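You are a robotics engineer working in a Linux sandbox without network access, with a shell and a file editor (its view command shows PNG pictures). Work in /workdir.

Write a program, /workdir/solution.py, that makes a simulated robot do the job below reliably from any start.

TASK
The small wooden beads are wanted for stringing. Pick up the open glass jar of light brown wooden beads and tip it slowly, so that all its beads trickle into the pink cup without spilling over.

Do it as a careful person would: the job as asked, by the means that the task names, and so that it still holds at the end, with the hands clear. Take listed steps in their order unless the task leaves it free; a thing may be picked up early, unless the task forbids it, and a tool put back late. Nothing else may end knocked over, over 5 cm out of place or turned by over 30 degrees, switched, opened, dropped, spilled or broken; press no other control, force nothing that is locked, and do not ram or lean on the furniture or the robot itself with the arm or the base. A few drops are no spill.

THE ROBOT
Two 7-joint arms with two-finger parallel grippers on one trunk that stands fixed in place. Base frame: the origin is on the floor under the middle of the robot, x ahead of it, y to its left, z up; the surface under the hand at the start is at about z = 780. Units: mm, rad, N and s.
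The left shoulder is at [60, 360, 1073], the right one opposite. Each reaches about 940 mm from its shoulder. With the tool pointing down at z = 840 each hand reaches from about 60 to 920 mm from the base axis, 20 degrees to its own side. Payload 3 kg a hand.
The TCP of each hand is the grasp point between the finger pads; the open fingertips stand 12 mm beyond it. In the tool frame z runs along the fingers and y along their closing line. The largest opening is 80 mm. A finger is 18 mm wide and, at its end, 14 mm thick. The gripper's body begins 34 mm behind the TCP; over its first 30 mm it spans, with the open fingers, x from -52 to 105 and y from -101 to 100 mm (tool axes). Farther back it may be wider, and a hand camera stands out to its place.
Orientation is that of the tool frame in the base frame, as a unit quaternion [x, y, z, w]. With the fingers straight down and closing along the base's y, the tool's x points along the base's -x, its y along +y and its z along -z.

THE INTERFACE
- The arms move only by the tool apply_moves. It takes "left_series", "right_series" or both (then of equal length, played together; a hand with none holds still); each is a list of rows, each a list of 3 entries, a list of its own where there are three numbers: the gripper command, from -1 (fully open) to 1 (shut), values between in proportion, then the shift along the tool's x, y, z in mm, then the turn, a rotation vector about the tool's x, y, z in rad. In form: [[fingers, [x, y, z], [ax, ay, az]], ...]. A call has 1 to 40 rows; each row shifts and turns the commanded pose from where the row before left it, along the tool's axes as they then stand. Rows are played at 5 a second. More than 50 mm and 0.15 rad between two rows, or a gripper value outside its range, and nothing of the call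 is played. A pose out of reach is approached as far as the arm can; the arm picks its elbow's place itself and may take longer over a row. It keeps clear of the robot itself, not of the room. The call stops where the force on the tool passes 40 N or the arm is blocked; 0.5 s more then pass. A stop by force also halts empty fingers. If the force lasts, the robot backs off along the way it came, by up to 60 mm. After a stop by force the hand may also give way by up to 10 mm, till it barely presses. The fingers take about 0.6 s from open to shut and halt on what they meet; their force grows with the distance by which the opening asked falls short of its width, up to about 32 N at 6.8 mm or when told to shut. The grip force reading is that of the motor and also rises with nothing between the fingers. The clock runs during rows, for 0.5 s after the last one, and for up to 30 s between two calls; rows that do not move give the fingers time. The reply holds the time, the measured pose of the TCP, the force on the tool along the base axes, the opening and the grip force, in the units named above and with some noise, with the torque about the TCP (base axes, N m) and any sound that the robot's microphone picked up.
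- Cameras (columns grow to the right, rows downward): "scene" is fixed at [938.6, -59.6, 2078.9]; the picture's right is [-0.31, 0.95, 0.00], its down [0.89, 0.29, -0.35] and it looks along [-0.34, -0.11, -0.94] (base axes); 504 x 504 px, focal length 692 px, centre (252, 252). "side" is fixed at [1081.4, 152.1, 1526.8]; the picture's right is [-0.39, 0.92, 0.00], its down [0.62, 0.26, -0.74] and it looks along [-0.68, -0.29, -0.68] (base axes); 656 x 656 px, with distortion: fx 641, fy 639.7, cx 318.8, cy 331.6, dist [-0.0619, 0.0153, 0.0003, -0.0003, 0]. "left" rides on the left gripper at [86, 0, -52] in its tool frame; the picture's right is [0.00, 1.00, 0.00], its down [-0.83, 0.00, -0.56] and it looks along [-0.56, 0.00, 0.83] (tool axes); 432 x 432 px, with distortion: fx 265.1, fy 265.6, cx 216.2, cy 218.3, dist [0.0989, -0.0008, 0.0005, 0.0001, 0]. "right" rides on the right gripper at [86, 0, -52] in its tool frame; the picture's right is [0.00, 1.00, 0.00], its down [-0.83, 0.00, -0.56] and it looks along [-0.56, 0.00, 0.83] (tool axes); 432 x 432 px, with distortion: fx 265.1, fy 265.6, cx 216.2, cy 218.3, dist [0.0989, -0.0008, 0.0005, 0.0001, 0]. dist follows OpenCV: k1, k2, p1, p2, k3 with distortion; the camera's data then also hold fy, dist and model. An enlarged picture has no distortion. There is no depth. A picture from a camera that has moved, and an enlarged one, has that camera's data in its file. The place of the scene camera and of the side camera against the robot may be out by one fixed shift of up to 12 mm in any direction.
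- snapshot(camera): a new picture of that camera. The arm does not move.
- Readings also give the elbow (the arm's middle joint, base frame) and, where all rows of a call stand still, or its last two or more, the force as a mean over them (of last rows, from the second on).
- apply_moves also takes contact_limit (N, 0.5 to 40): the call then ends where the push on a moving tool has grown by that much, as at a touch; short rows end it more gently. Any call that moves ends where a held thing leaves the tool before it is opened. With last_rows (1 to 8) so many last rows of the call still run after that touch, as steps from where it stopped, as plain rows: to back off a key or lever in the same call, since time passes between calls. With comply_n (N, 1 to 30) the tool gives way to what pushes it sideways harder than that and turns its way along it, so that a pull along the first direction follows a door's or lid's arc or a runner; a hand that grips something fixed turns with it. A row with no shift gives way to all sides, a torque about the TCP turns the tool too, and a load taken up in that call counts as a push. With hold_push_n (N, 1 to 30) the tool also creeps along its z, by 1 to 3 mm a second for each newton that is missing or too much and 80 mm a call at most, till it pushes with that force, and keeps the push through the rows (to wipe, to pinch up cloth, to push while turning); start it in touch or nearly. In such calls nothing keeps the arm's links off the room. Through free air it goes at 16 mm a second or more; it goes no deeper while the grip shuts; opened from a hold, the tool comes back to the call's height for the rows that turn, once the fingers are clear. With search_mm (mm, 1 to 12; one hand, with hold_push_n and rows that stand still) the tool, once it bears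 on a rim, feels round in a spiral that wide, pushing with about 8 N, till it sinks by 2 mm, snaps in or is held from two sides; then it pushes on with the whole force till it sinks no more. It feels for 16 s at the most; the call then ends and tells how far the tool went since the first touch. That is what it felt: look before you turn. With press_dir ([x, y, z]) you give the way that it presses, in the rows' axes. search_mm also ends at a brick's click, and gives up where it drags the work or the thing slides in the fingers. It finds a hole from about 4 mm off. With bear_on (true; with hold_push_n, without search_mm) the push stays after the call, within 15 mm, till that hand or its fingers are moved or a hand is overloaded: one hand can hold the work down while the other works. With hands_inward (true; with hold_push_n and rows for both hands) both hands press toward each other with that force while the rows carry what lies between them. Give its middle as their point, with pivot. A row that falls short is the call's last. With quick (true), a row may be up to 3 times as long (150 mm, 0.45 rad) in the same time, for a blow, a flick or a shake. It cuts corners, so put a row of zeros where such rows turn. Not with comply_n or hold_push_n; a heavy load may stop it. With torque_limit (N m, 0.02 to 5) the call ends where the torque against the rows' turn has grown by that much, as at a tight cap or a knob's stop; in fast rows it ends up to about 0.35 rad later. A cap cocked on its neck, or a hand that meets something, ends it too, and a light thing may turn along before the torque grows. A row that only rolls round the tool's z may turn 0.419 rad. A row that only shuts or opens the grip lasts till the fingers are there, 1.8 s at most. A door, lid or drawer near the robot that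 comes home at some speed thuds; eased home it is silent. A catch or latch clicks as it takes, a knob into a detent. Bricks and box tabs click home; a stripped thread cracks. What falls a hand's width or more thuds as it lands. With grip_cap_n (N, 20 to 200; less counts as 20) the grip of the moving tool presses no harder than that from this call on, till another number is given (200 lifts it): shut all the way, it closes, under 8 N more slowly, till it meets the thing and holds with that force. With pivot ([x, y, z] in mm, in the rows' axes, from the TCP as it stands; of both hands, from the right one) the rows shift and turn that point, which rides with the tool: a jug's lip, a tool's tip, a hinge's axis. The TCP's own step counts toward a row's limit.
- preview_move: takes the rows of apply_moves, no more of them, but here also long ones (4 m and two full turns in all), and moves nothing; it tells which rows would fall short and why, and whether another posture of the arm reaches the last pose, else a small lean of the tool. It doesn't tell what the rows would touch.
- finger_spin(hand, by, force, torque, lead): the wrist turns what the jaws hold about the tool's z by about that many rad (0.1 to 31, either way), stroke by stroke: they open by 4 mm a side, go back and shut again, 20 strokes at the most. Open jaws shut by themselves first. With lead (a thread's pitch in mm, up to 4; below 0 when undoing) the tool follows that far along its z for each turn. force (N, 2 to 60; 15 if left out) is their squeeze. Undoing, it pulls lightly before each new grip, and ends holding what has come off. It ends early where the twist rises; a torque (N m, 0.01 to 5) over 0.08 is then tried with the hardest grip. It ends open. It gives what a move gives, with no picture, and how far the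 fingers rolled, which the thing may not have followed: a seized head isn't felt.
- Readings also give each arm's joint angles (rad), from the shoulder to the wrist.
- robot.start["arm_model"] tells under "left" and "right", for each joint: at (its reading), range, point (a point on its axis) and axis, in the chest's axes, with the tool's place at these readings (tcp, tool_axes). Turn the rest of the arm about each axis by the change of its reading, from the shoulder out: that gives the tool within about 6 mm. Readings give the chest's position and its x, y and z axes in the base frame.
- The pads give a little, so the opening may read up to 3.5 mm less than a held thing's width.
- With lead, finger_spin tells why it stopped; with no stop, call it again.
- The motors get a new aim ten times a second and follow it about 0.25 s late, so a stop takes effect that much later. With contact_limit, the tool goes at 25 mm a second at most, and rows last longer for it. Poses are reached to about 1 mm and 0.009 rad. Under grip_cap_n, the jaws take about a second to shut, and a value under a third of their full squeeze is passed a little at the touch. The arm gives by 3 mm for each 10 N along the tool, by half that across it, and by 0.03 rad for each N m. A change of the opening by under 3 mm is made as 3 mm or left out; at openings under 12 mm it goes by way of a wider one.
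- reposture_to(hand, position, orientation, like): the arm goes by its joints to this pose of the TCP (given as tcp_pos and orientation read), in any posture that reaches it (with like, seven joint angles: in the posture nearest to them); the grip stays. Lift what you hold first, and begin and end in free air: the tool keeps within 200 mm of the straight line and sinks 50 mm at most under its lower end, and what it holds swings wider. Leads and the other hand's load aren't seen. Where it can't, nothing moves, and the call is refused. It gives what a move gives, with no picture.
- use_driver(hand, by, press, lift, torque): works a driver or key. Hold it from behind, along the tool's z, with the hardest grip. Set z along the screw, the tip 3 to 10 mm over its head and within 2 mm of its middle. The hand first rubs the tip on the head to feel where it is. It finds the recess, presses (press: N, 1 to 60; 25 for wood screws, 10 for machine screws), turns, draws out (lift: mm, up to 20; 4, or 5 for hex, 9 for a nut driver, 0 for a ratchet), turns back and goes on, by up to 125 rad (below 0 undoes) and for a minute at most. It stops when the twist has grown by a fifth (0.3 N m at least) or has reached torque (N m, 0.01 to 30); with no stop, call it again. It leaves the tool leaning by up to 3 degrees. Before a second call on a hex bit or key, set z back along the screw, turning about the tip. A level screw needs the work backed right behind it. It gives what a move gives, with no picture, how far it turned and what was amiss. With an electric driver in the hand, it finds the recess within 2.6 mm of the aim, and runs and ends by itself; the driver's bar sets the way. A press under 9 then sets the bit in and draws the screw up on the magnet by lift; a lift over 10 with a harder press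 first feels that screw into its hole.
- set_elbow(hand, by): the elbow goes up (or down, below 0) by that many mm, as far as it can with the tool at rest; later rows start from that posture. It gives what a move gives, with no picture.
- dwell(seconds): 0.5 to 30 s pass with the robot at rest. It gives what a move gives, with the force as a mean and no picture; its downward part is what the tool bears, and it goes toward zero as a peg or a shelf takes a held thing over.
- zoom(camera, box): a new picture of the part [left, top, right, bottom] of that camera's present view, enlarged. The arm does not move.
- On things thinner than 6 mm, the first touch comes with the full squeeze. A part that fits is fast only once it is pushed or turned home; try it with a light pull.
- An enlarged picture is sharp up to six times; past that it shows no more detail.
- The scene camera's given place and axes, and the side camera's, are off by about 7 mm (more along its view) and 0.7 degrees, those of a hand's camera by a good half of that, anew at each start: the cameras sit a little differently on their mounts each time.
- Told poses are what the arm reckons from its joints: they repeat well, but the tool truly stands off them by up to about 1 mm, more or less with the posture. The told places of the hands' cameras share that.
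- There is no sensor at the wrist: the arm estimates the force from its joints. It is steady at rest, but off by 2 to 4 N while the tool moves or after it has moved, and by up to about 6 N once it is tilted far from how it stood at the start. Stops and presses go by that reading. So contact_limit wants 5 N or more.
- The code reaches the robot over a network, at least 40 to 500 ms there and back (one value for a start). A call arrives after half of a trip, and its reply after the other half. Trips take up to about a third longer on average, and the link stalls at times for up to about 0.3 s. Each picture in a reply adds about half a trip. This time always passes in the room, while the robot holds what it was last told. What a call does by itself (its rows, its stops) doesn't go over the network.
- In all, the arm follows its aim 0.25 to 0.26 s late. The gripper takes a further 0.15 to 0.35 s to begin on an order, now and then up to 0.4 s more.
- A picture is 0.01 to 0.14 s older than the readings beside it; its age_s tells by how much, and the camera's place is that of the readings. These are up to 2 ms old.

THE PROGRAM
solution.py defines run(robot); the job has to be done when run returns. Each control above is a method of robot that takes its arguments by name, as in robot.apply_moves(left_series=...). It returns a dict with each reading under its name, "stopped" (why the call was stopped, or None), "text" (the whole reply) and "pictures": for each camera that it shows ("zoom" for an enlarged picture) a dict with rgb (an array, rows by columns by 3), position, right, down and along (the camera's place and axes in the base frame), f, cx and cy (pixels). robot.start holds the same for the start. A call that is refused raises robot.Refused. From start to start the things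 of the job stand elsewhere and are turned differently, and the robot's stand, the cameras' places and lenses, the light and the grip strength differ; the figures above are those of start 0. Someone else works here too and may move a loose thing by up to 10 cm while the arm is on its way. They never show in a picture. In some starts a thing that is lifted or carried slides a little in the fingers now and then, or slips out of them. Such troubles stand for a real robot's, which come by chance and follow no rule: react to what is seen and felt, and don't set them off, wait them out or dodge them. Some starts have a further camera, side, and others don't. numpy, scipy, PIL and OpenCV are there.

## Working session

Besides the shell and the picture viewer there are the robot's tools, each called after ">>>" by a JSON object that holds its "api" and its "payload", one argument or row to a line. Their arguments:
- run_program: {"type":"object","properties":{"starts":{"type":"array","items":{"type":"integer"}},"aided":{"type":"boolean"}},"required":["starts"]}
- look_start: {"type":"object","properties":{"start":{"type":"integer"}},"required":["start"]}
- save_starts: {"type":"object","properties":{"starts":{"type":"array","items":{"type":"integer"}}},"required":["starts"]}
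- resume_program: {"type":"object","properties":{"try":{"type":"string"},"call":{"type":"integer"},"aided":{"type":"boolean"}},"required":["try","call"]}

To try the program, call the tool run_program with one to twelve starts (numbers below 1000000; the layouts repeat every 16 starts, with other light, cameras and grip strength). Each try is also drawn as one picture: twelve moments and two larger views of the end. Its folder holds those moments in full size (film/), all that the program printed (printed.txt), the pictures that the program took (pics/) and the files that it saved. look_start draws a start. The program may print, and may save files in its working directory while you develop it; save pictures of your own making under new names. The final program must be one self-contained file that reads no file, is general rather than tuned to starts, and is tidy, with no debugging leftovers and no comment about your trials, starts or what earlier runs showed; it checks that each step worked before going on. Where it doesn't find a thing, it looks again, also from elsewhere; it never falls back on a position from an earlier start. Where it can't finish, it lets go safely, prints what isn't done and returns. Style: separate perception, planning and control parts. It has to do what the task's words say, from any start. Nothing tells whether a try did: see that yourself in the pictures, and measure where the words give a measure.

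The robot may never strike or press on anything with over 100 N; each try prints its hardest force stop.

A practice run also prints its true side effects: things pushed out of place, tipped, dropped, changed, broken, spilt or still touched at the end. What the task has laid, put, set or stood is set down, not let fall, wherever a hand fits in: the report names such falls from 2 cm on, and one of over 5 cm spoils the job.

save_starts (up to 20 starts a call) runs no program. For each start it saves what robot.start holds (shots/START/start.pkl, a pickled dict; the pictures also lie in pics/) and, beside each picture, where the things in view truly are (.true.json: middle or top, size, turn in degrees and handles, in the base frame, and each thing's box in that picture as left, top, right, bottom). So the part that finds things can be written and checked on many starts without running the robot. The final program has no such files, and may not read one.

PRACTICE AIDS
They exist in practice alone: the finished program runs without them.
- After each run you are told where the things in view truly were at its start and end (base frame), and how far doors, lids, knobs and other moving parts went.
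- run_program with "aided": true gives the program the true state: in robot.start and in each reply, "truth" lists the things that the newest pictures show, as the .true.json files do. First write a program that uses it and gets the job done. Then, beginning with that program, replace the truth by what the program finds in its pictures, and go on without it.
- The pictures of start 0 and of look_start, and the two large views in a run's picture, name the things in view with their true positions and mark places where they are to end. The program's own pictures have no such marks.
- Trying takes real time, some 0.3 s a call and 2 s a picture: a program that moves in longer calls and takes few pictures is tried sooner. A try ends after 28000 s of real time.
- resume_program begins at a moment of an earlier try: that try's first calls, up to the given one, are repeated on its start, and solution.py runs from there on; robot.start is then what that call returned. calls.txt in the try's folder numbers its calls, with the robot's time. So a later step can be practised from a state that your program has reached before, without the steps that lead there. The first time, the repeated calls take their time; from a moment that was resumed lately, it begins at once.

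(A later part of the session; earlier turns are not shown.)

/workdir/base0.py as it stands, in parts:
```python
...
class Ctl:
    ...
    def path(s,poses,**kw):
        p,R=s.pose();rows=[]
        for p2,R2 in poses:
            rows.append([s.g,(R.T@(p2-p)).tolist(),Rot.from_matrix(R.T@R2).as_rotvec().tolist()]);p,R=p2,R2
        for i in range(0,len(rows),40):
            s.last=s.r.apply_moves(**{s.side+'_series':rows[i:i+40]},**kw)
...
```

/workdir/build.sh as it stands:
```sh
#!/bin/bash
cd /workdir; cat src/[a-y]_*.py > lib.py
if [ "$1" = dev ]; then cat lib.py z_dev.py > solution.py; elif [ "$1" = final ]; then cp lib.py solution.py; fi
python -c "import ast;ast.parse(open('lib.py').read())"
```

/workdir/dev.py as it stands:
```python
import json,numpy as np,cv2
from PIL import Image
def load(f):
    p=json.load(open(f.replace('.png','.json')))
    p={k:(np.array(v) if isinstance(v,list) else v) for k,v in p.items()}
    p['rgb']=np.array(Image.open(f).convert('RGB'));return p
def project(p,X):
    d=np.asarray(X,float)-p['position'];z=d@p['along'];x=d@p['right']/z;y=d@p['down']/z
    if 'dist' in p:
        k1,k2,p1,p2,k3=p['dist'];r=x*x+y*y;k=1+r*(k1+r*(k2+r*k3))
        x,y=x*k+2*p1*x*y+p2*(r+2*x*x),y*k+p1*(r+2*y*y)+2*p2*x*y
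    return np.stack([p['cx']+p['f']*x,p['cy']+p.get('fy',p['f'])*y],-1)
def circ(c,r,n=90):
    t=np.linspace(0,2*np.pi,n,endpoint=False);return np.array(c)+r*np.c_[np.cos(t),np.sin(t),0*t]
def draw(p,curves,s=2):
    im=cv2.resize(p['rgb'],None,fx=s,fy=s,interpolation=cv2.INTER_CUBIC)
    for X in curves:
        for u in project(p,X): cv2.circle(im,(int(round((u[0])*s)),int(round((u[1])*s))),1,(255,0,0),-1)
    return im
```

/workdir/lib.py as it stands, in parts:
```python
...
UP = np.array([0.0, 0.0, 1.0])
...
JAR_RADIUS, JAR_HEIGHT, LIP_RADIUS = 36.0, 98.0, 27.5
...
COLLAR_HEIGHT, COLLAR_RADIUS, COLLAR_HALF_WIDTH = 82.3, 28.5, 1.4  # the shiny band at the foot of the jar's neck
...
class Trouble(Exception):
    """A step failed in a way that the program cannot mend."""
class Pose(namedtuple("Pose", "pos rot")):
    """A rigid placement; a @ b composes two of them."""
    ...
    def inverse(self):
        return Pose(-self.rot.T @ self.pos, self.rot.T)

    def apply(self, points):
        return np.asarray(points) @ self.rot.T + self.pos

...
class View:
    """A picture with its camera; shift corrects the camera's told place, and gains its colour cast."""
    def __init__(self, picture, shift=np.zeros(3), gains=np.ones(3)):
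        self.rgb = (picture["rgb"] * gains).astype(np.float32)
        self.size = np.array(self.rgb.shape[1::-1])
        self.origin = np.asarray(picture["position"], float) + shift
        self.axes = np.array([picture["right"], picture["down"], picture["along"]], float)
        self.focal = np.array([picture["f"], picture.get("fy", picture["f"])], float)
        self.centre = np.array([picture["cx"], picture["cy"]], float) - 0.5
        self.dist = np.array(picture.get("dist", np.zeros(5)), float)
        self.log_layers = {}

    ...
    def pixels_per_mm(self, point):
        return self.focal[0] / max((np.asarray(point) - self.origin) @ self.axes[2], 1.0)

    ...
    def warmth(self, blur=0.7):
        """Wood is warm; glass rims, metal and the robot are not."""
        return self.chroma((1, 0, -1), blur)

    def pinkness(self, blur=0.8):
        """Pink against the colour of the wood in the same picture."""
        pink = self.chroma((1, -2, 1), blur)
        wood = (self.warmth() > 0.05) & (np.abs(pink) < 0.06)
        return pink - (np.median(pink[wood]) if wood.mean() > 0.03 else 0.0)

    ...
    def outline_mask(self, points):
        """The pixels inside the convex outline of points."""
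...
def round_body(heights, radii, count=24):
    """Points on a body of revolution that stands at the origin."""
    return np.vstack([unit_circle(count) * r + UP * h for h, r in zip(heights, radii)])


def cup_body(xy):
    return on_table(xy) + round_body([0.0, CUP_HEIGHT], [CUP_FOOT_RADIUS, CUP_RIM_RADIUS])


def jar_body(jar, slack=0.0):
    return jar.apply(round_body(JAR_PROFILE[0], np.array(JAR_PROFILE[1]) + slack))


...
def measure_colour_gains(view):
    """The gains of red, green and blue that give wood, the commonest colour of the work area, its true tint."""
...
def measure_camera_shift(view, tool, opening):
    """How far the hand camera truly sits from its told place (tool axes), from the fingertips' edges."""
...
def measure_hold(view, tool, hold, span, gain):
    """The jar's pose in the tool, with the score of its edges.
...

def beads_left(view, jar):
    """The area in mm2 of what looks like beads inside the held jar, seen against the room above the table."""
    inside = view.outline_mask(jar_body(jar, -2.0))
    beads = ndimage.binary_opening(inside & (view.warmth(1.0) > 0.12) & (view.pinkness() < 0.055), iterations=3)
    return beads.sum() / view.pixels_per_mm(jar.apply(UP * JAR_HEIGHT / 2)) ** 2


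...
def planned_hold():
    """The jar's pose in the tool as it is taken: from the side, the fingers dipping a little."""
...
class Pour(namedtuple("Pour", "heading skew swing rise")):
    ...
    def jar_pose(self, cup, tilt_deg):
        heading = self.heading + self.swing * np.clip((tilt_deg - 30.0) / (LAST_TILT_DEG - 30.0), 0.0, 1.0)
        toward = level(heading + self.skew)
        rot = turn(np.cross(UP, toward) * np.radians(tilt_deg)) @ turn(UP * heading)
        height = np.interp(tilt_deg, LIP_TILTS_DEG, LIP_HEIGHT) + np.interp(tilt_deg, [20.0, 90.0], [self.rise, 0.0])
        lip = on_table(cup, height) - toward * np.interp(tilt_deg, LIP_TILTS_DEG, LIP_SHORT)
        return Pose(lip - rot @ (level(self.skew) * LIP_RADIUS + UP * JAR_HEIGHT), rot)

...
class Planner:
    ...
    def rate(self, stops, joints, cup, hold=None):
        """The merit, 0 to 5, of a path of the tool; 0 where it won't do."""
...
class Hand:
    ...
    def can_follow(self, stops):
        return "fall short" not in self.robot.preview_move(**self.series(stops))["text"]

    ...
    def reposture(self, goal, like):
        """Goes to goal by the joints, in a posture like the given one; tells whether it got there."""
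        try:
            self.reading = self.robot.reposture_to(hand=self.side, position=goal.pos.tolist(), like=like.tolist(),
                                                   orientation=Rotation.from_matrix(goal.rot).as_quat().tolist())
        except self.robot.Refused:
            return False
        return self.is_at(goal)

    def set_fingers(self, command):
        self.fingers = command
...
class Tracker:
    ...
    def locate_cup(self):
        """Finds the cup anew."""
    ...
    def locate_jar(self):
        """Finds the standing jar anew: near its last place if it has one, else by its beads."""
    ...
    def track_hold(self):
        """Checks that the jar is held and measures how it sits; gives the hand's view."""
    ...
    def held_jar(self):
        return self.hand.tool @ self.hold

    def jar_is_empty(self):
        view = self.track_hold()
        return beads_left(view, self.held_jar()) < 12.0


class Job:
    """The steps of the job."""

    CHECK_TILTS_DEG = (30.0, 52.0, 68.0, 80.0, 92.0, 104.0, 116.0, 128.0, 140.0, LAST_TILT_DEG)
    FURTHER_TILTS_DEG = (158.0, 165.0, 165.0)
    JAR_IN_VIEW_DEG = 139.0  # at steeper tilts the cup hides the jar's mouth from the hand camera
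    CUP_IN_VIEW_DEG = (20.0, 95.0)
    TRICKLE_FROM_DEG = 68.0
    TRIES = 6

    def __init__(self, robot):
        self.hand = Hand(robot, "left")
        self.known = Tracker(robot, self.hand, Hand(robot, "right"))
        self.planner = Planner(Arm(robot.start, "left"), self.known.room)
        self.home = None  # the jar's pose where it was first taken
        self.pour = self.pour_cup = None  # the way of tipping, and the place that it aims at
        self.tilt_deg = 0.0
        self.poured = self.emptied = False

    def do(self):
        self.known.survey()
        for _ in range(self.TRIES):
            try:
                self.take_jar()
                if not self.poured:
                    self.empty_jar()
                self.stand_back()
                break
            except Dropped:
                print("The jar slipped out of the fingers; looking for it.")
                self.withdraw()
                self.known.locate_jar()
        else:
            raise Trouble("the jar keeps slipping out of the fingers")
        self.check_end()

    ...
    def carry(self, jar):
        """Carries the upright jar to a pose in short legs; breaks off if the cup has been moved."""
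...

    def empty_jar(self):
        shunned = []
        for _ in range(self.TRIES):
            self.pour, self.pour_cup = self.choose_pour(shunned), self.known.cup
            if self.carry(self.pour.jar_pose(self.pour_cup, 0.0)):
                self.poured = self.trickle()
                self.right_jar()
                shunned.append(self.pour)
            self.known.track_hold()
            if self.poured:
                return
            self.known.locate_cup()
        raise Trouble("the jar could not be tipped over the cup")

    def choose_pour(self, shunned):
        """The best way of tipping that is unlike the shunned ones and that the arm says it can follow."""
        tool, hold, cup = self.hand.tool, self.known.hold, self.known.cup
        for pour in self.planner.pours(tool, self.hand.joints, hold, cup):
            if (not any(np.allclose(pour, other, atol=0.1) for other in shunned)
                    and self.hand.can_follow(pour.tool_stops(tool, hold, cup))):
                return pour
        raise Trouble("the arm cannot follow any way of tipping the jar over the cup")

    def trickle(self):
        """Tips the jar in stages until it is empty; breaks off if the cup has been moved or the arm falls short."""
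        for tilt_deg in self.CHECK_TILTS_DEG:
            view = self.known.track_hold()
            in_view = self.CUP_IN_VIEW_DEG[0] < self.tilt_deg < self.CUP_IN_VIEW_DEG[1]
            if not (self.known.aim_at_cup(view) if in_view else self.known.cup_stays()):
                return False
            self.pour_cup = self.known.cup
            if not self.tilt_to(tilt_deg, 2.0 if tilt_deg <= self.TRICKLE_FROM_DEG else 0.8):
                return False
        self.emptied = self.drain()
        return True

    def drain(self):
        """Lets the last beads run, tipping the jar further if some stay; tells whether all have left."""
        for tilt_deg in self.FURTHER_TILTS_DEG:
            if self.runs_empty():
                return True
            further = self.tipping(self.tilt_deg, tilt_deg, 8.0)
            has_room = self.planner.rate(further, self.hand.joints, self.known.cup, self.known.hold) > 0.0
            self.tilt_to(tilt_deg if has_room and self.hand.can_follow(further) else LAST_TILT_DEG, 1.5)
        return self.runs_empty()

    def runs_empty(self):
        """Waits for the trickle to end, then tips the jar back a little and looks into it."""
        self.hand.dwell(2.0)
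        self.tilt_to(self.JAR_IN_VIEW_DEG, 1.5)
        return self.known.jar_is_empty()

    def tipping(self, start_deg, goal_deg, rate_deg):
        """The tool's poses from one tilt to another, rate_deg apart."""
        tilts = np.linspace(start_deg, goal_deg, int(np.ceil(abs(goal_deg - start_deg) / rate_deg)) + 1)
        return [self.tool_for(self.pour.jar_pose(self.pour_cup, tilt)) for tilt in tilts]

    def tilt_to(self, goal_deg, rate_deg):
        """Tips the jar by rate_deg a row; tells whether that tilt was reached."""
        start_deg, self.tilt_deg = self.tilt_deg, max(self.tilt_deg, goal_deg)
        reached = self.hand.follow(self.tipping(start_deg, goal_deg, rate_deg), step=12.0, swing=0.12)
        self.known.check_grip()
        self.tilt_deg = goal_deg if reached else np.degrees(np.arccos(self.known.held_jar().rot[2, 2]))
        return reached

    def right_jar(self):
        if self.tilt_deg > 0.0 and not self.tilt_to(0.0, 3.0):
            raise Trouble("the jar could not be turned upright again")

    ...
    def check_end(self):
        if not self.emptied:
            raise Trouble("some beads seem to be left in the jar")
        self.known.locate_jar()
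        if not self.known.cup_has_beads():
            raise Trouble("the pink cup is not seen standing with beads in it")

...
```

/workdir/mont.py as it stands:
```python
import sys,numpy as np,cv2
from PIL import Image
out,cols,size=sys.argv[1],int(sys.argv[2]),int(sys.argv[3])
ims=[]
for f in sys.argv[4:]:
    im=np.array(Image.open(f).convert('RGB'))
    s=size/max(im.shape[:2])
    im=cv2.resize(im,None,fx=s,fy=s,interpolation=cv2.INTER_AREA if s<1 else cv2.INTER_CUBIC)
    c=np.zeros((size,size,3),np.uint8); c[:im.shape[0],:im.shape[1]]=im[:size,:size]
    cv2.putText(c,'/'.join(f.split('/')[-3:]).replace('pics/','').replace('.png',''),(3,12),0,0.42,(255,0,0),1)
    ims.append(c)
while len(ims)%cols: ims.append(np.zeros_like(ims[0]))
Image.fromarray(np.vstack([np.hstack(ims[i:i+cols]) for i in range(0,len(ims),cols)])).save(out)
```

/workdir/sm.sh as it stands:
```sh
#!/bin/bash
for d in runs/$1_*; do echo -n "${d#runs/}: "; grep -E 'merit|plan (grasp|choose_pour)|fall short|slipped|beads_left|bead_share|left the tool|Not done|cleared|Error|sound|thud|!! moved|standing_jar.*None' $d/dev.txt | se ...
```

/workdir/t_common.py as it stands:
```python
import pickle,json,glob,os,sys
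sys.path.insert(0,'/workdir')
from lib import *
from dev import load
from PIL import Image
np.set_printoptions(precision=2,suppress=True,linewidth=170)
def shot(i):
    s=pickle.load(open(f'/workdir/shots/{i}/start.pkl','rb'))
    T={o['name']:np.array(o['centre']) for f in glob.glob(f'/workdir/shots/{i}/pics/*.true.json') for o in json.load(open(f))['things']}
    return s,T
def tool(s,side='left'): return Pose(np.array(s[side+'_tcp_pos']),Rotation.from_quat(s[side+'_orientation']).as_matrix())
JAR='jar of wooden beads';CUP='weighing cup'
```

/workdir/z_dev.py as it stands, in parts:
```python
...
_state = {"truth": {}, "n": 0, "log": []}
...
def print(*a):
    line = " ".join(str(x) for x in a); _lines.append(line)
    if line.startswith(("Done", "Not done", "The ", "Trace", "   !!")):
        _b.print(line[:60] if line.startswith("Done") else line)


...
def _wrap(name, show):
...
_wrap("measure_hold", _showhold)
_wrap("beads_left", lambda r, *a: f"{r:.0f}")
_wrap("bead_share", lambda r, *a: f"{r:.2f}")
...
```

View /workdir/view/m1.png

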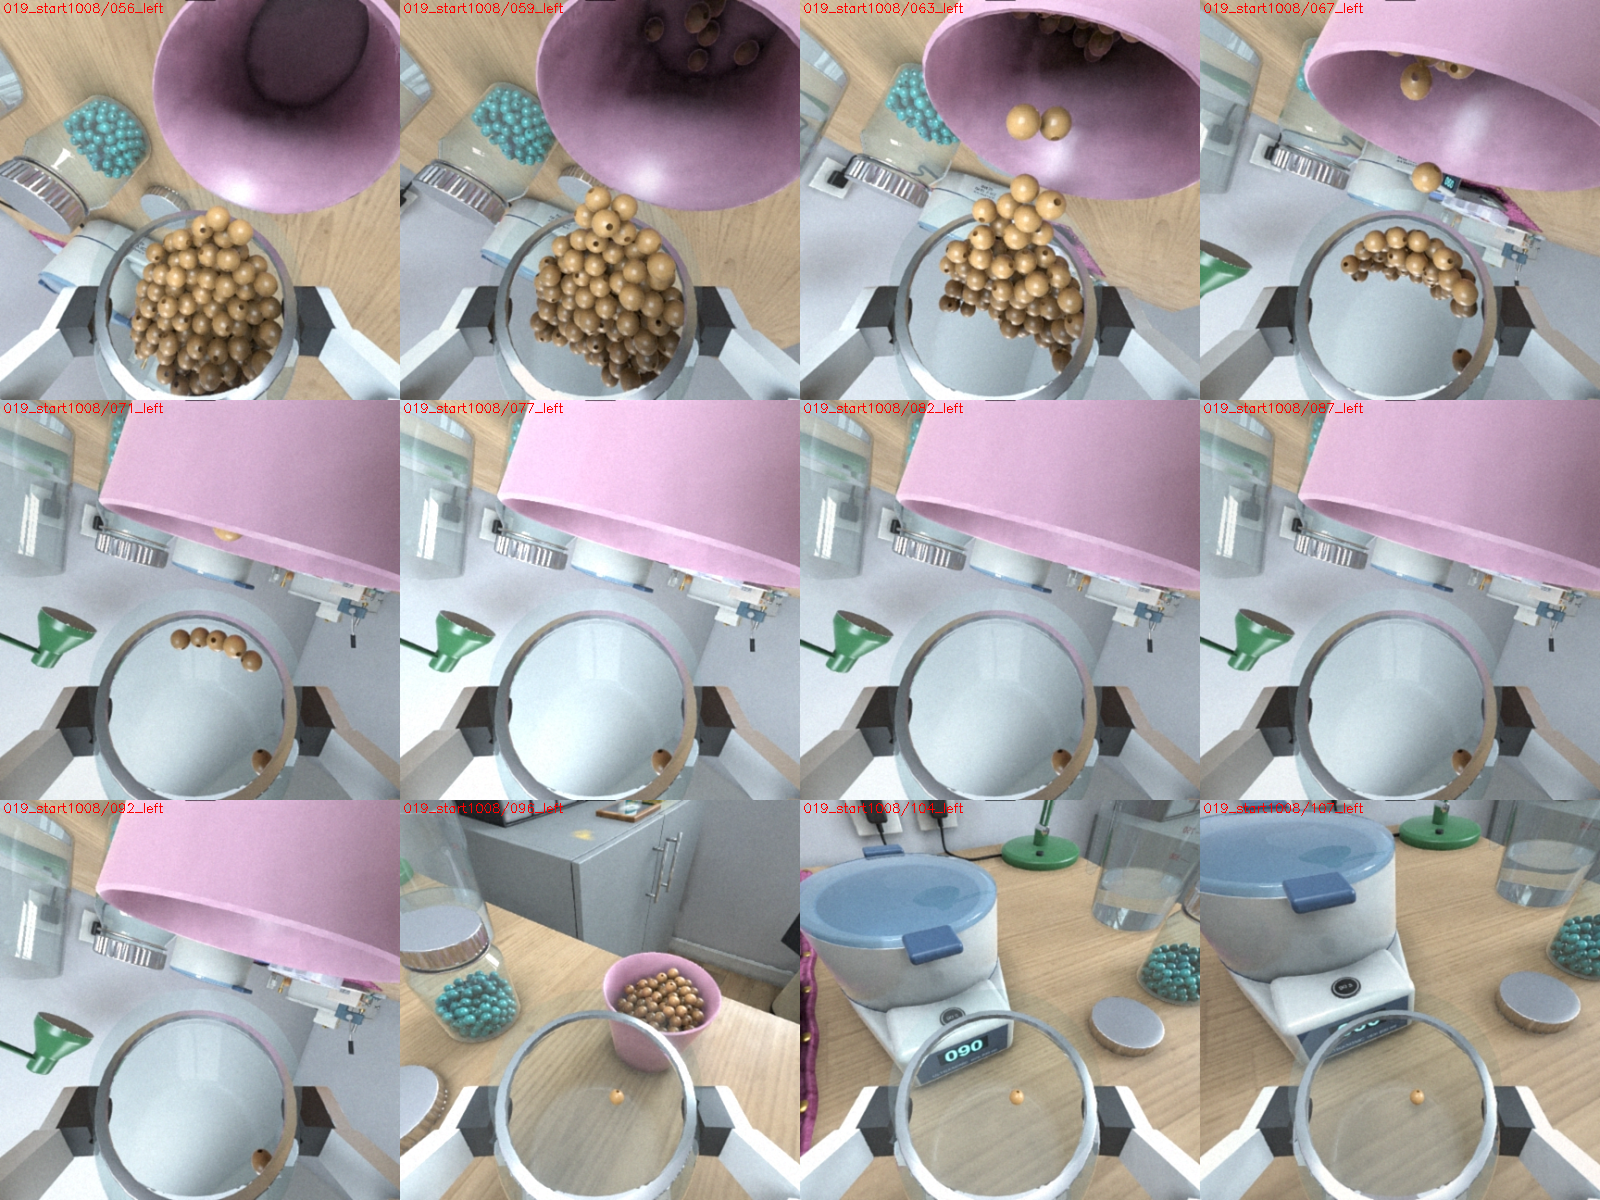

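```bash
cd /workdir && cat > /tmp/u1.py <<'E'
import sys; sys.path.insert(0,"/workdir")
from t_common import *
# the hand camera's last look into the upright held jar
ims=[]
for pat in sys.argv[1:]:
  for d in sorted(glob.glob(f'/workdir/runs/{pat}_*')):
    fs=sorted(glob.glob(d+'/pics/*_left.png')); pick=None
    for f in fs[::-1]:
        p=load(f)
        if p['position'][2]<1000 and p['along'][2]<-0.6: pick=f;break
    if not pick: continue
    im=p['rgb'][230:410,126:306].copy()
    cv2.putText(im,os.path.basename(d).replace('_start',' '),(3,14),0,0.5,(255,0,0),1)
    ims.append(im)
n=9 if len(ims)>12 else 6
while len(ims)%n: ims.append(ims[0]*0)
cv2.imwrite('/workdir/view/m1.png',np.vstack([np.hstack(ims[i:i+n]) for i in range(0,len(ims),n)])[...,::-1])
E
python3 /tmp/u1.py 008 009 012 018 019
```

```text
(no output)
```

View /workdir/view/m1.png

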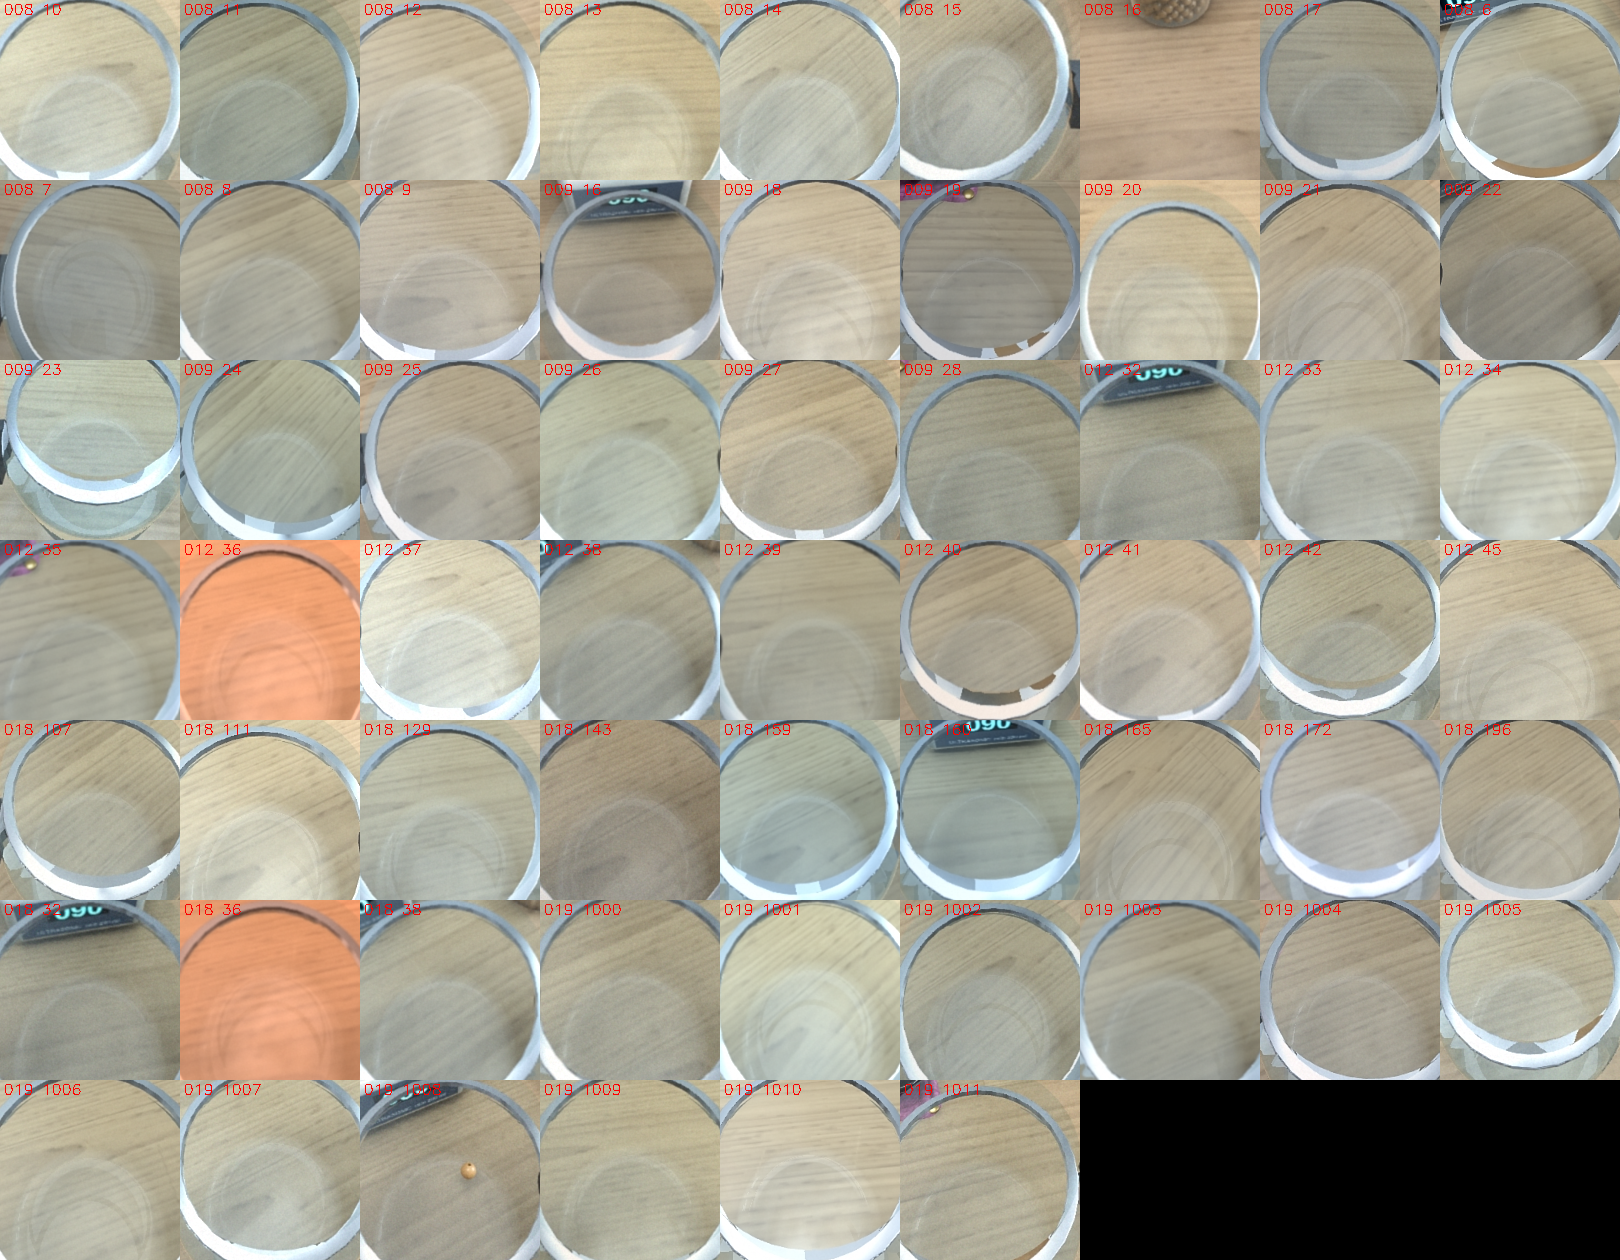

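```bash
cd /workdir && P=runs/019_start1000/pics; python3 mont.py view/m1.png 4 330 $(ls $P/*left.png | tail -11 | head -8); tail -40 runs/019_start1000/calls.txt | tr '\n' ';'; grep -c dwell runs/019_*/calls.txt | tr '\n' ' '
```

```text
48 76.5 s apply_moves;49 76.6 s snapshot;50 77.9 s snapshot;51 81.8 s apply_moves;52 81.9 s snapshot;53 83.1 s snapshot;54 87.1 s apply_moves;55 87.2 s snapshot;56 88.8 s snapshot;57 92.3 s apply_moves;58 94.9 s dwell;59 97.2 s apply_moves;60 97.3 s snapshot;61 99.7 s preview_move;62 103.0 s apply_moves;63 105.6 s dwell;64 109.0 s apply_moves;65 109.0 s snapshot;66 110.5 s preview_move;67 115.1 s apply_moves;68 117.6 s dwell;69 122.0 s apply_moves;70 122.1 s snapshot;71 129.1 s apply_moves;72 134.5 s apply_moves;73 134.5 s snapshot;74 136.4 s snapshot;75 138.2 s apply_moves;76 138.2 s snapshot;77 140.2 s apply_moves;78 140.2 s snapshot;79 142.0 s apply_moves;80 142.1 s snapshot;81 145.8 s apply_moves;82 145.9 s snapshot;83 149.7 s apply_moves;84 151.7 s apply_moves;85 154.8 s apply_moves;86 154.9 s snapshot;87 156.1 s snapshot;runs/019_start1000/calls.txt:3 runs/019_start1001/calls.txt:1 runs/019_start1002/calls.txt:1 runs/019_start1003/calls.txt:1 runs/019_start1004/calls.txt:1 runs/019_start1005/calls.txt:1 runs/019_start1006/calls.txt:1 runs/019_start1007/calls.txt:1 runs/019_start1008/calls.txt:4 runs/019_start1009/calls.txt:1 runs/019_start1010/calls.txt:1 runs/019_start1011/calls.txt:1 
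```

View /workdir/view/m1.png

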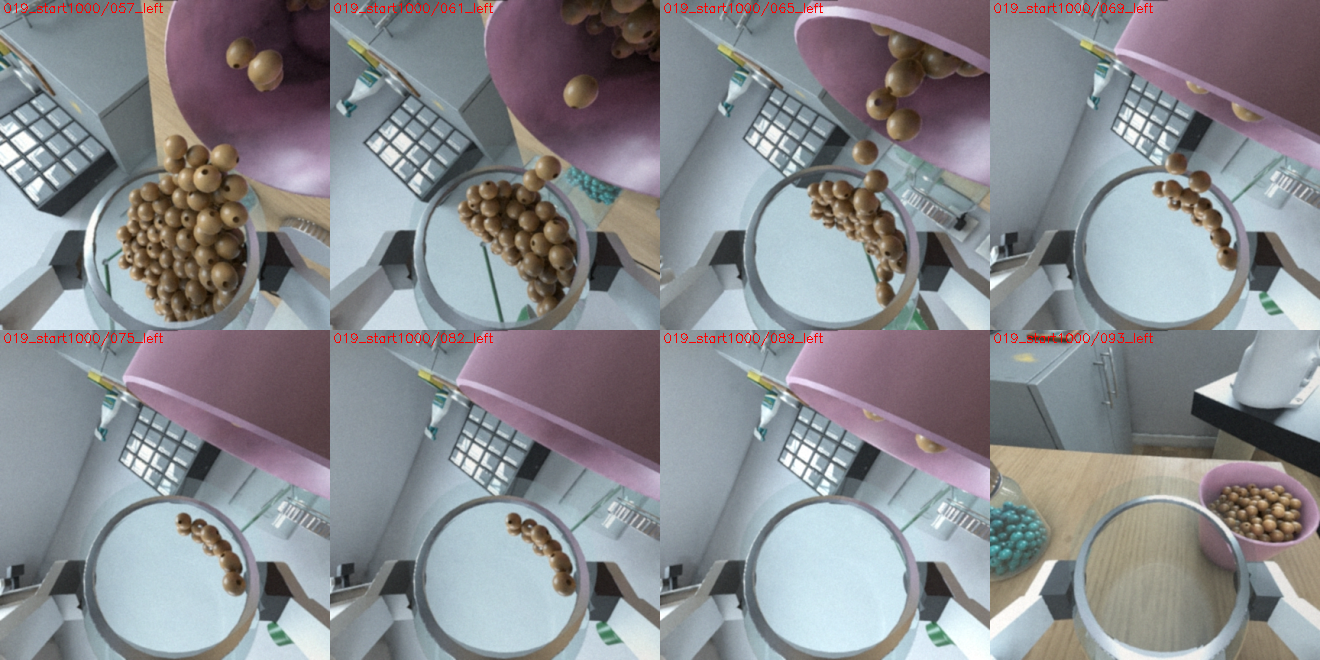

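```bash
cd /workdir && python3 - <<'E'
p='src/d_ring.py'; s=open(p).read()
old=s[s.index('def beads_left('):]
new='''def bead_area(view, region, least_warmth, point):
    """The area in mm2, at the distance of point, of what looks like beads in a region of the view."""
    beads = region & (view.warmth(1.0) > least_warmth) & (view.pinkness() < 0.055)
    return ndimage.binary_opening(beads, iterations=3).sum() / view.pixels_per_mm(point) ** 2


def beads_in_tipped_jar(view, jar):
    """The area of the beads in the tipped jar, seen against the room above the table."""
    return bead_area(view, view.outline_mask(jar_body(jar, -2.0)), 0.12, jar.apply(UP * JAR_HEIGHT / 2))


def beads_in_upright_jar(view, jar):
    """The area of the last few beads on the floor of the upright jar, seen through its mouth against the table."""
    floor = view.outline_mask(jar.apply(round_body([2.0, 14.0], [JAR_RADIUS] * 2)))
    floor &= view.outline_mask(jar.apply(round_body([COLLAR_HEIGHT], [COLLAR_RADIUS - 4.0])))
    return bead_area(view, floor, np.median(view.warmth(1.0)[floor]) + 0.06, jar.pos) if floor.any() else 0.0
'''
s=s.replace(old,new); open(p,'w').write(s)

p='src/h_job.py'; s=open(p).read()
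s=s.replace('''    def jar_is_empty(self):
        view = self.track_hold()
        return beads_left(view, self.held_jar()) < 12.0
''','''    def jar_is_empty(self):
        view, jar = self.track_hold(), self.held_jar()
        measure = beads_in_upright_jar if jar.rot[2, 2] > 0.0 else beads_in_tipped_jar
        return measure(view, jar) < 12.0
''')
s=s.replace("FURTHER_TILTS_DEG = (158.0, 165.0, 165.0)","FURTHER_TILTS_DEG = (158.0, 165.0)")
s=s.replace("        self.poured = self.emptied = False\n","        self.emptied = False\n")
s=s.replace("                if not self.poured:\n","                if not self.emptied:\n")
old=s[s.index('    def empty_jar(self):'):s.index('    def choose_pour(')]
new='''    def empty_jar(self):
        """Tips the jar over the cup until it is empty; turning it upright in between frees a lodged bead."""
        shunned = []
        for _ in range(self.TRIES):
            self.pour, self.pour_cup = self.choose_pour(shunned), self.known.cup
            if self.carry(self.pour.jar_pose(self.pour_cup, 0.0)):
                drained = self.trickle() and self.drain()
                self.right_jar()
                self.emptied = drained and self.known.jar_is_empty()
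                if self.emptied:
                    return
                shunned.append(self.pour)
            self.known.track_hold()
            self.known.locate_cup()
        raise Trouble("not all the beads have been poured into the cup")

'''
s=s.replace(old,new)
s=s.replace('''        """Tips the jar in stages until it is empty; breaks off if the cup has been moved or the arm falls short."""''','''        """Tips the jar in stages to the last tilt; breaks off if the cup has been moved or the arm falls short."""''')
s=s.replace('''                return False
        self.emptied = self.drain()
        return True
''','''                return False
        return True
''')
old=s[s.index('    def drain(self):'):s.index('    def runs_empty(')]
new='''    def drain(self):
        """Lets the last beads run, tipping the jar further if some stay and there is room; tells whether all left."""
        for tilt_deg in self.FURTHER_TILTS_DEG:
            if self.runs_empty():
                return True
            further = self.tipping(self.tilt_deg, tilt_deg, 8.0)
            has_room = self.planner.rate(further, self.hand.joints, self.known.cup, self.known.hold) > 0.0
            if not (has_room and self.hand.can_follow(further) and self.tilt_to(tilt_deg, 1.5)):
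                return False
        return self.runs_empty()

'''
s=s.replace(old,new)
s=s.replace('''        if not self.emptied:
            raise Trouble("some beads seem to be left in the jar")
        self.known.locate_jar()
''','''        self.known.locate_jar()
''')
open(p,'w').write(s)
s=open('z_dev.py').read()
s=s.replace('''_wrap("beads_left", lambda r, *a: f"{r:.0f}")''','''_wrap("beads_in_tipped_jar", lambda r, *a: f"{r:.0f}")
_wrap("beads_in_upright_jar", lambda r, *a: f"{r:.0f}")''')
open('z_dev.py','w').write(s)
E
sed -i 's/beads_left/beads_in/' sm.sh; ./build.sh dev; awk 'length>120' lib.py
cat > /tmp/u2.py <<'E'
import sys; sys.path.insert(0,"/workdir")
from t_common import *
P=planned_hold(); ims=[]; res=[]
cam=Pose(np.array([86.,0,-52]),np.array([[0,1,0],[-0.829,0,-0.559],[-0.559,0,0.829]]).T)
for pat in sys.argv[1:]:
  for d in sorted(glob.glob(f'/workdir/runs/{pat}_*')):
    fs=sorted(glob.glob(d+'/pics/*_left.png')); ps=[load(f) for f in fs]
    g=measure_colour_gains(View(ps[0]))
    def toolof(p): return Pose(np.array(p['position'],float),np.array([p['right'],p['down'],p['along']],float).T)@cam.inverse()
    sh=np.median([measure_camera_shift(View(p),toolof(p),80.)[0] for p in ps[:1]],axis=0)
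    tilts=[np.degrees(np.arccos((toolof(p)@P).rot[2,2])) for p in ps]
    steep=[i for i,t in enumerate(tilts) if t>130]
    if not steep: continue
    p=ps[steep[-1]+1]; t=toolof(p); v=View(p,t.rot@sh,g)
    h,sc=measure_hold(v,t,P,7.5,0.07)
    a=beads_in_upright_jar(v,t@h); jar=t@h
    floor = v.outline_mask(jar.apply(round_body([2.0, 14.0], [JAR_RADIUS] * 2)))& v.outline_mask(jar.apply(round_body([COLLAR_HEIGHT], [COLLAR_RADIUS - 4.0])))
    w=v.warmth(1.0); op=ndimage.grey_opening(np.where(floor&(v.pinkness()<0.055),w,-1),footprint=ndimage.iterate_structure(ndimage.generate_binary_structure(2,1),3))
    m=op.max()-np.median(w[floor]); res.append((round(float(m),3),round(a),os.path.basename(d)))
    im=np.clip(v.rgb,0,255).astype(np.uint8)
    cv2.drawContours(im,cv2.findContours(floor.astype(np.uint8),cv2.RETR_EXTERNAL,cv2.CHAIN_APPROX_NONE)[0],-1,(0,0,255),1)
    im=im[232:432,116:316].copy(); cv2.putText(im,f"{os.path.basename(d).replace('_start',' ')} {a:.0f} {m:.3f}",(3,14),0,0.5,(255,0,0),1); ims.append((m,im))
print(len(res),sorted(res)[::-1][:8])
ims=[i for _,i in sorted(ims,key=lambda x:-x[0])[:12]]
cv2.imwrite('/workdir/view/m1.png',np.vstack([np.hstack(ims[i:i+6]) for i in range(0,12,6)])[...,::-1])
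E
python3 /tmp/u2.py 007 008 009 012 018 019
```

```text
65 [(0.121, 59, '019_start1008'), (0.045, 0, '018_start165'), (0.042, 0, '019_start1002'), (0.042, 0, '018_start32'), (0.042, 0, '009_start26'), (0.042, 0, '009_start25'), (0.041, 0, '019_start1001'), (0.041, 0, '012_start45')]
```

View /workdir/view/m1.png

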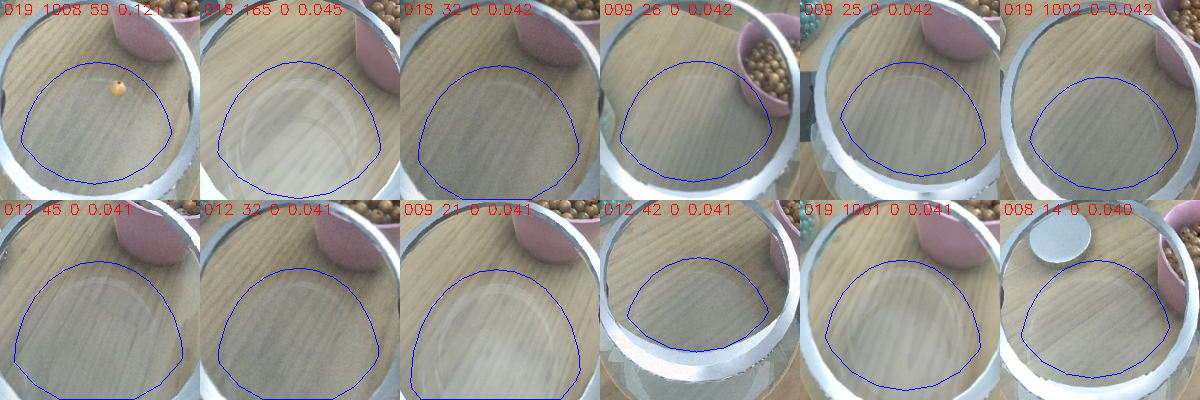

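```bash
cd /workdir && python3 - <<'E'
p='src/d_ring.py'; s=open(p).read()
old=s[s.index('def beads_in_upright_jar('):]
new='''def beads_in_upright_jar(view, jar, cup):
    """The area of the last few beads on the floor of the upright jar, seen through its mouth against the table."""
    floor = (view.outline_mask(jar.apply(round_body([2.0, 14.0], [JAR_RADIUS] * 2)))
             & view.outline_mask(jar.apply(round_body([COLLAR_HEIGHT], [COLLAR_RADIUS - 4.0])))
             & ~view.outline_mask(cup_body(cup)))
    return bead_area(view, floor, np.median(view.warmth(1.0)[floor]) + 0.07, jar.pos) if floor.any() else 0.0
'''
s=s.replace(old,new); open(p,'w').write(s)
p='src/h_job.py'; s=open(p).read()
s=s.replace('''        measure = beads_in_upright_jar if jar.rot[2, 2] > 0.0 else beads_in_tipped_jar
        return measure(view, jar) < 12.0
''','''        area = beads_in_upright_jar(view, jar, self.cup) if jar.rot[2, 2] > 0.0 else beads_in_tipped_jar(view, jar)
        return area < 12.0
''')
open(p,'w').write(s)
E
./build.sh dev; awk 'length>120' lib.py; cat >> solution.py <<'E'


_up = beads_in_upright_jar
def beads_in_upright_jar(*a):
    r = _up(*a); _state["ups"] = _state.get("ups", 0) + 1
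    return 100.0 if _state["ups"] <= 1 else r
E
```

```text
(no output)
```

>>> {"api": "run_program", "payload": {
  "starts": [1008,1000,41,26,42],
  "aided": true
}}

```text
start 1008: the program ran to its end; ended at 321 s after 114 calls; force stops 0; side effects: none; picture: runs/020_start1008/film.png
truly, at the start (base frame, mm): jar of wooden beads middle [818.0, -88.0, 829.0], turned -148.0 degrees; weighing cup middle [541.0, -251.0, 818.0], turned -90.0 degrees; lid middle [693.0, -318.0, 874.0], turned -135.0 degrees; water jug middle [753.0, -470.0, 852.0], turned -45.0 degrees; jar of turquoise glass beads middle [693.0, -318.0, 829.0], turned -135.0 degrees
truly, at the end (base frame, mm): jar of wooden beads middle [820.0, -89.0, 829.0], turned -148.0 degrees; weighing cup middle [541.0, -251.0, 818.0], turned -90.0 degrees; bead scale tare button middle [964.0, -31.0, 803.0], slid to -0.0 (shut 0.0, open 2.0); start key of the ultrasonic cleaner middle [879.0, -158.0, 831.0], slid to -0.0 (shut 0.0, open 2.0); lid of the ultrasonic cleaner middle [947.0, -225.0, 890.0], turned to -0.0 degrees (shut 0.0, open 102.0); ultrasonic cleaner middle [938.0, -216.0, 833.0], turned -135.0 degrees; lid middle [743.0, -233.0, 787.0], turned -135.0 degrees; bead scale middle [1064.0, -53.0, 793.0], turned -135.0 degrees; lid middle [693.0, -318.0, 874.0], turned -135.0 degrees
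truly, parts that move: bead scale tare button slides from 0 (shut) to 2 (open) mm: -0 at the start, -0 to -0 on the way, -0 at the end; start key of the ultrasonic cleaner slides from 0 (shut) to 2 (open) mm: -0 at the start, -0 to -0 on the way, -0 at the end; lid of the ultrasonic cleaner turns from 0 (shut) to 102 (open) degrees: -0 at the start, -0 to -0 on the way, -0 at the end
Done: the beads are in the pink cup and the empty jar stands

start 1000: the program ran to its end; ended at 254 s after 113 calls; force stops 0; side effects: none; picture: runs/020_start1000/film.png
truly, at the start (base frame, mm): jar of wooden beads middle [703.0, 0.0, 829.0], turned -46.0 degrees; weighing cup middle [484.0, -142.0, 818.0], turned -145.0 degrees; lid middle [658.0, -283.0, 874.0], turned -135.0 degrees; jar of turquoise glass beads middle [658.0, -283.0, 829.0], turned -135.0 degrees; water jug middle [718.0, -435.0, 852.0], turned -45.0 degrees
truly, at the end (base frame, mm): jar of wooden beads middle [703.0, 0.0, 829.0], turned -46.0 degrees; weighing cup middle [484.0, -142.0, 818.0], turned -145.0 degrees; start key of the ultrasonic cleaner middle [844.0, -122.0, 831.0], slid to -0.0 (shut 0.0, open 2.0); bead scale tare button middle [929.0, 4.0, 803.0], slid to -0.0 (shut 0.0, open 2.0)
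truly, parts that move: bead scale tare button slides from 0 (shut) to 2 (open) mm: -0 at the start, -0 to -0 on the way, -0 at the end; start key of the ultrasonic cleaner slides from 0 (shut) to 2 (open) mm: -0 at the start, -0 to -0 on the way, -0 at the end; lid of the ultrasonic cleaner turns from 0 (shut) to 102 (open) degrees: -0 at the start, -0 to -0 on the way, -0 at the end
Done: the beads are in the pink cup and the empty jar stands

start 41: the program ran to its end; ended at 314 s after 133 calls; force stops 0; side effects: none; picture: runs/020_start41/film.png
truly, at the start (base frame, mm): jar of wooden beads middle [662.0, 71.0, 829.0], turned -54.0 degrees; weighing cup middle [519.0, -146.0, 818.0], turned 48.0 degrees; lid middle [658.0, -212.0, 874.0], turned -135.0 degrees; jar of turquoise glass beads middle [658.0, -212.0, 829.0], turned -135.0 degrees; water jug middle [718.0, -364.0, 852.0], turned -45.0 degrees; lid middle [707.0, -127.0, 787.0], turned -135.0 degrees; lid of the ultrasonic cleaner middle [911.0, -119.0, 890.0], turned to -0.0 degrees (shut 0.0, open 102.0); start key of the ultrasonic cleaner middle [844.0, -51.0, 831.0], slid to -0.0 (shut 0.0, open 2.0)
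truly, at the end (base frame, mm): jar of wooden beads middle [665.0, 60.0, 829.0], turned -61.0 degrees; weighing cup middle [519.0, -146.0, 818.0], turned 48.0 degrees; start key of the ultrasonic cleaner middle [844.0, -51.0, 831.0], slid to -0.0 (shut 0.0, open 2.0); bead scale tare button middle [929.0, 75.0, 803.0], slid to -0.0 (shut 0.0, open 2.0)
truly, parts that move: lid of the ultrasonic cleaner turns from 0 (shut) to 102 (open) degrees: -0 at the start, -0 to -0 on the way, -0 at the end; start key of the ultrasonic cleaner slides from 0 (shut) to 2 (open) mm: -0 at the start, -0 to -0 on the way, -0 at the end; bead scale tare button slides from 0 (shut) to 2 (open) mm: -0 at the start, -0 to -0 on the way, -0 at the end
The jar slipped out of the fingers; looking for it.
Done: the beads are in the pink cup and the empty jar stands

start 26: the program ran to its end; ended at 305 s after 117 calls; force stops 0; side effects: none; picture: runs/020_start26/film.png
truly, at the start (base frame, mm): jar of wooden beads middle [639.0, 14.0, 829.0], turned -81.0 degrees; weighing cup middle [429.0, -290.0, 818.0], turned -44.0 degrees; lid middle [622.0, -318.0, 874.0], turned -135.0 degrees; jar of turquoise glass beads middle [622.0, -318.0, 829.0], turned -135.0 degrees; water jug middle [682.0, -470.0, 852.0], turned -45.0 degrees
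truly, at the end (base frame, mm): jar of wooden beads middle [639.0, 13.0, 829.0], turned -81.0 degrees; weighing cup middle [429.0, -290.0, 818.0], turned -44.0 degrees; lid middle [622.0, -318.0, 874.0], turned -135.0 degrees
truly, parts that move: bead scale tare button slides from 0 (shut) to 2 (open) mm: -0 at the start, -0 to -0 on the way, -0 at the end; start key of the ultrasonic cleaner slides from 0 (shut) to 2 (open) mm: -0 at the start, -0 to -0 on the way, -0 at the end; lid of the ultrasonic cleaner turns from 0 (shut) to 102 (open) degrees: -0 at the start, -0 to -0 on the way, -0 at the end
Done: the beads are in the pink cup and the empty jar stands

start 42: the program ran to its end; ended at 289 s after 117 calls; force stops 0; side effects: none; picture: runs/020_start42/film.png
truly, at the start (base frame, mm): jar of wooden beads middle [639.0, 14.0, 829.0], turned -81.0 degrees; weighing cup middle [429.0, -290.0, 818.0], turned -44.0 degrees; lid middle [622.0, -318.0, 874.0], turned -135.0 degrees; jar of turquoise glass beads middle [622.0, -318.0, 829.0], turned -135.0 degrees; water jug middle [682.0, -470.0, 852.0], turned -45.0 degrees
truly, at the end (base frame, mm): jar of wooden beads middle [639.0, 13.0, 829.0], turned -90.0 degrees; weighing cup middle [429.0, -290.0, 818.0], turned -44.0 degrees; lid middle [622.0, -318.0, 874.0], turned -135.0 degrees
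truly, parts that move: bead scale tare button slides from 0 (shut) to 2 (open) mm: -0 at the start, -0 to -0 on the way, -0 at the end; start key of the ultrasonic cleaner slides from 0 (shut) to 2 (open) mm: -0 at the start, -0 to -0 on the way, -0 at the end; lid of the ultrasonic cleaner turns from 0 (shut) to 102 (open) degrees: -0 at the start, -0 to -0 on the way, -0 at the end
Done: the beads are in the pink cup and the empty jar stands
```

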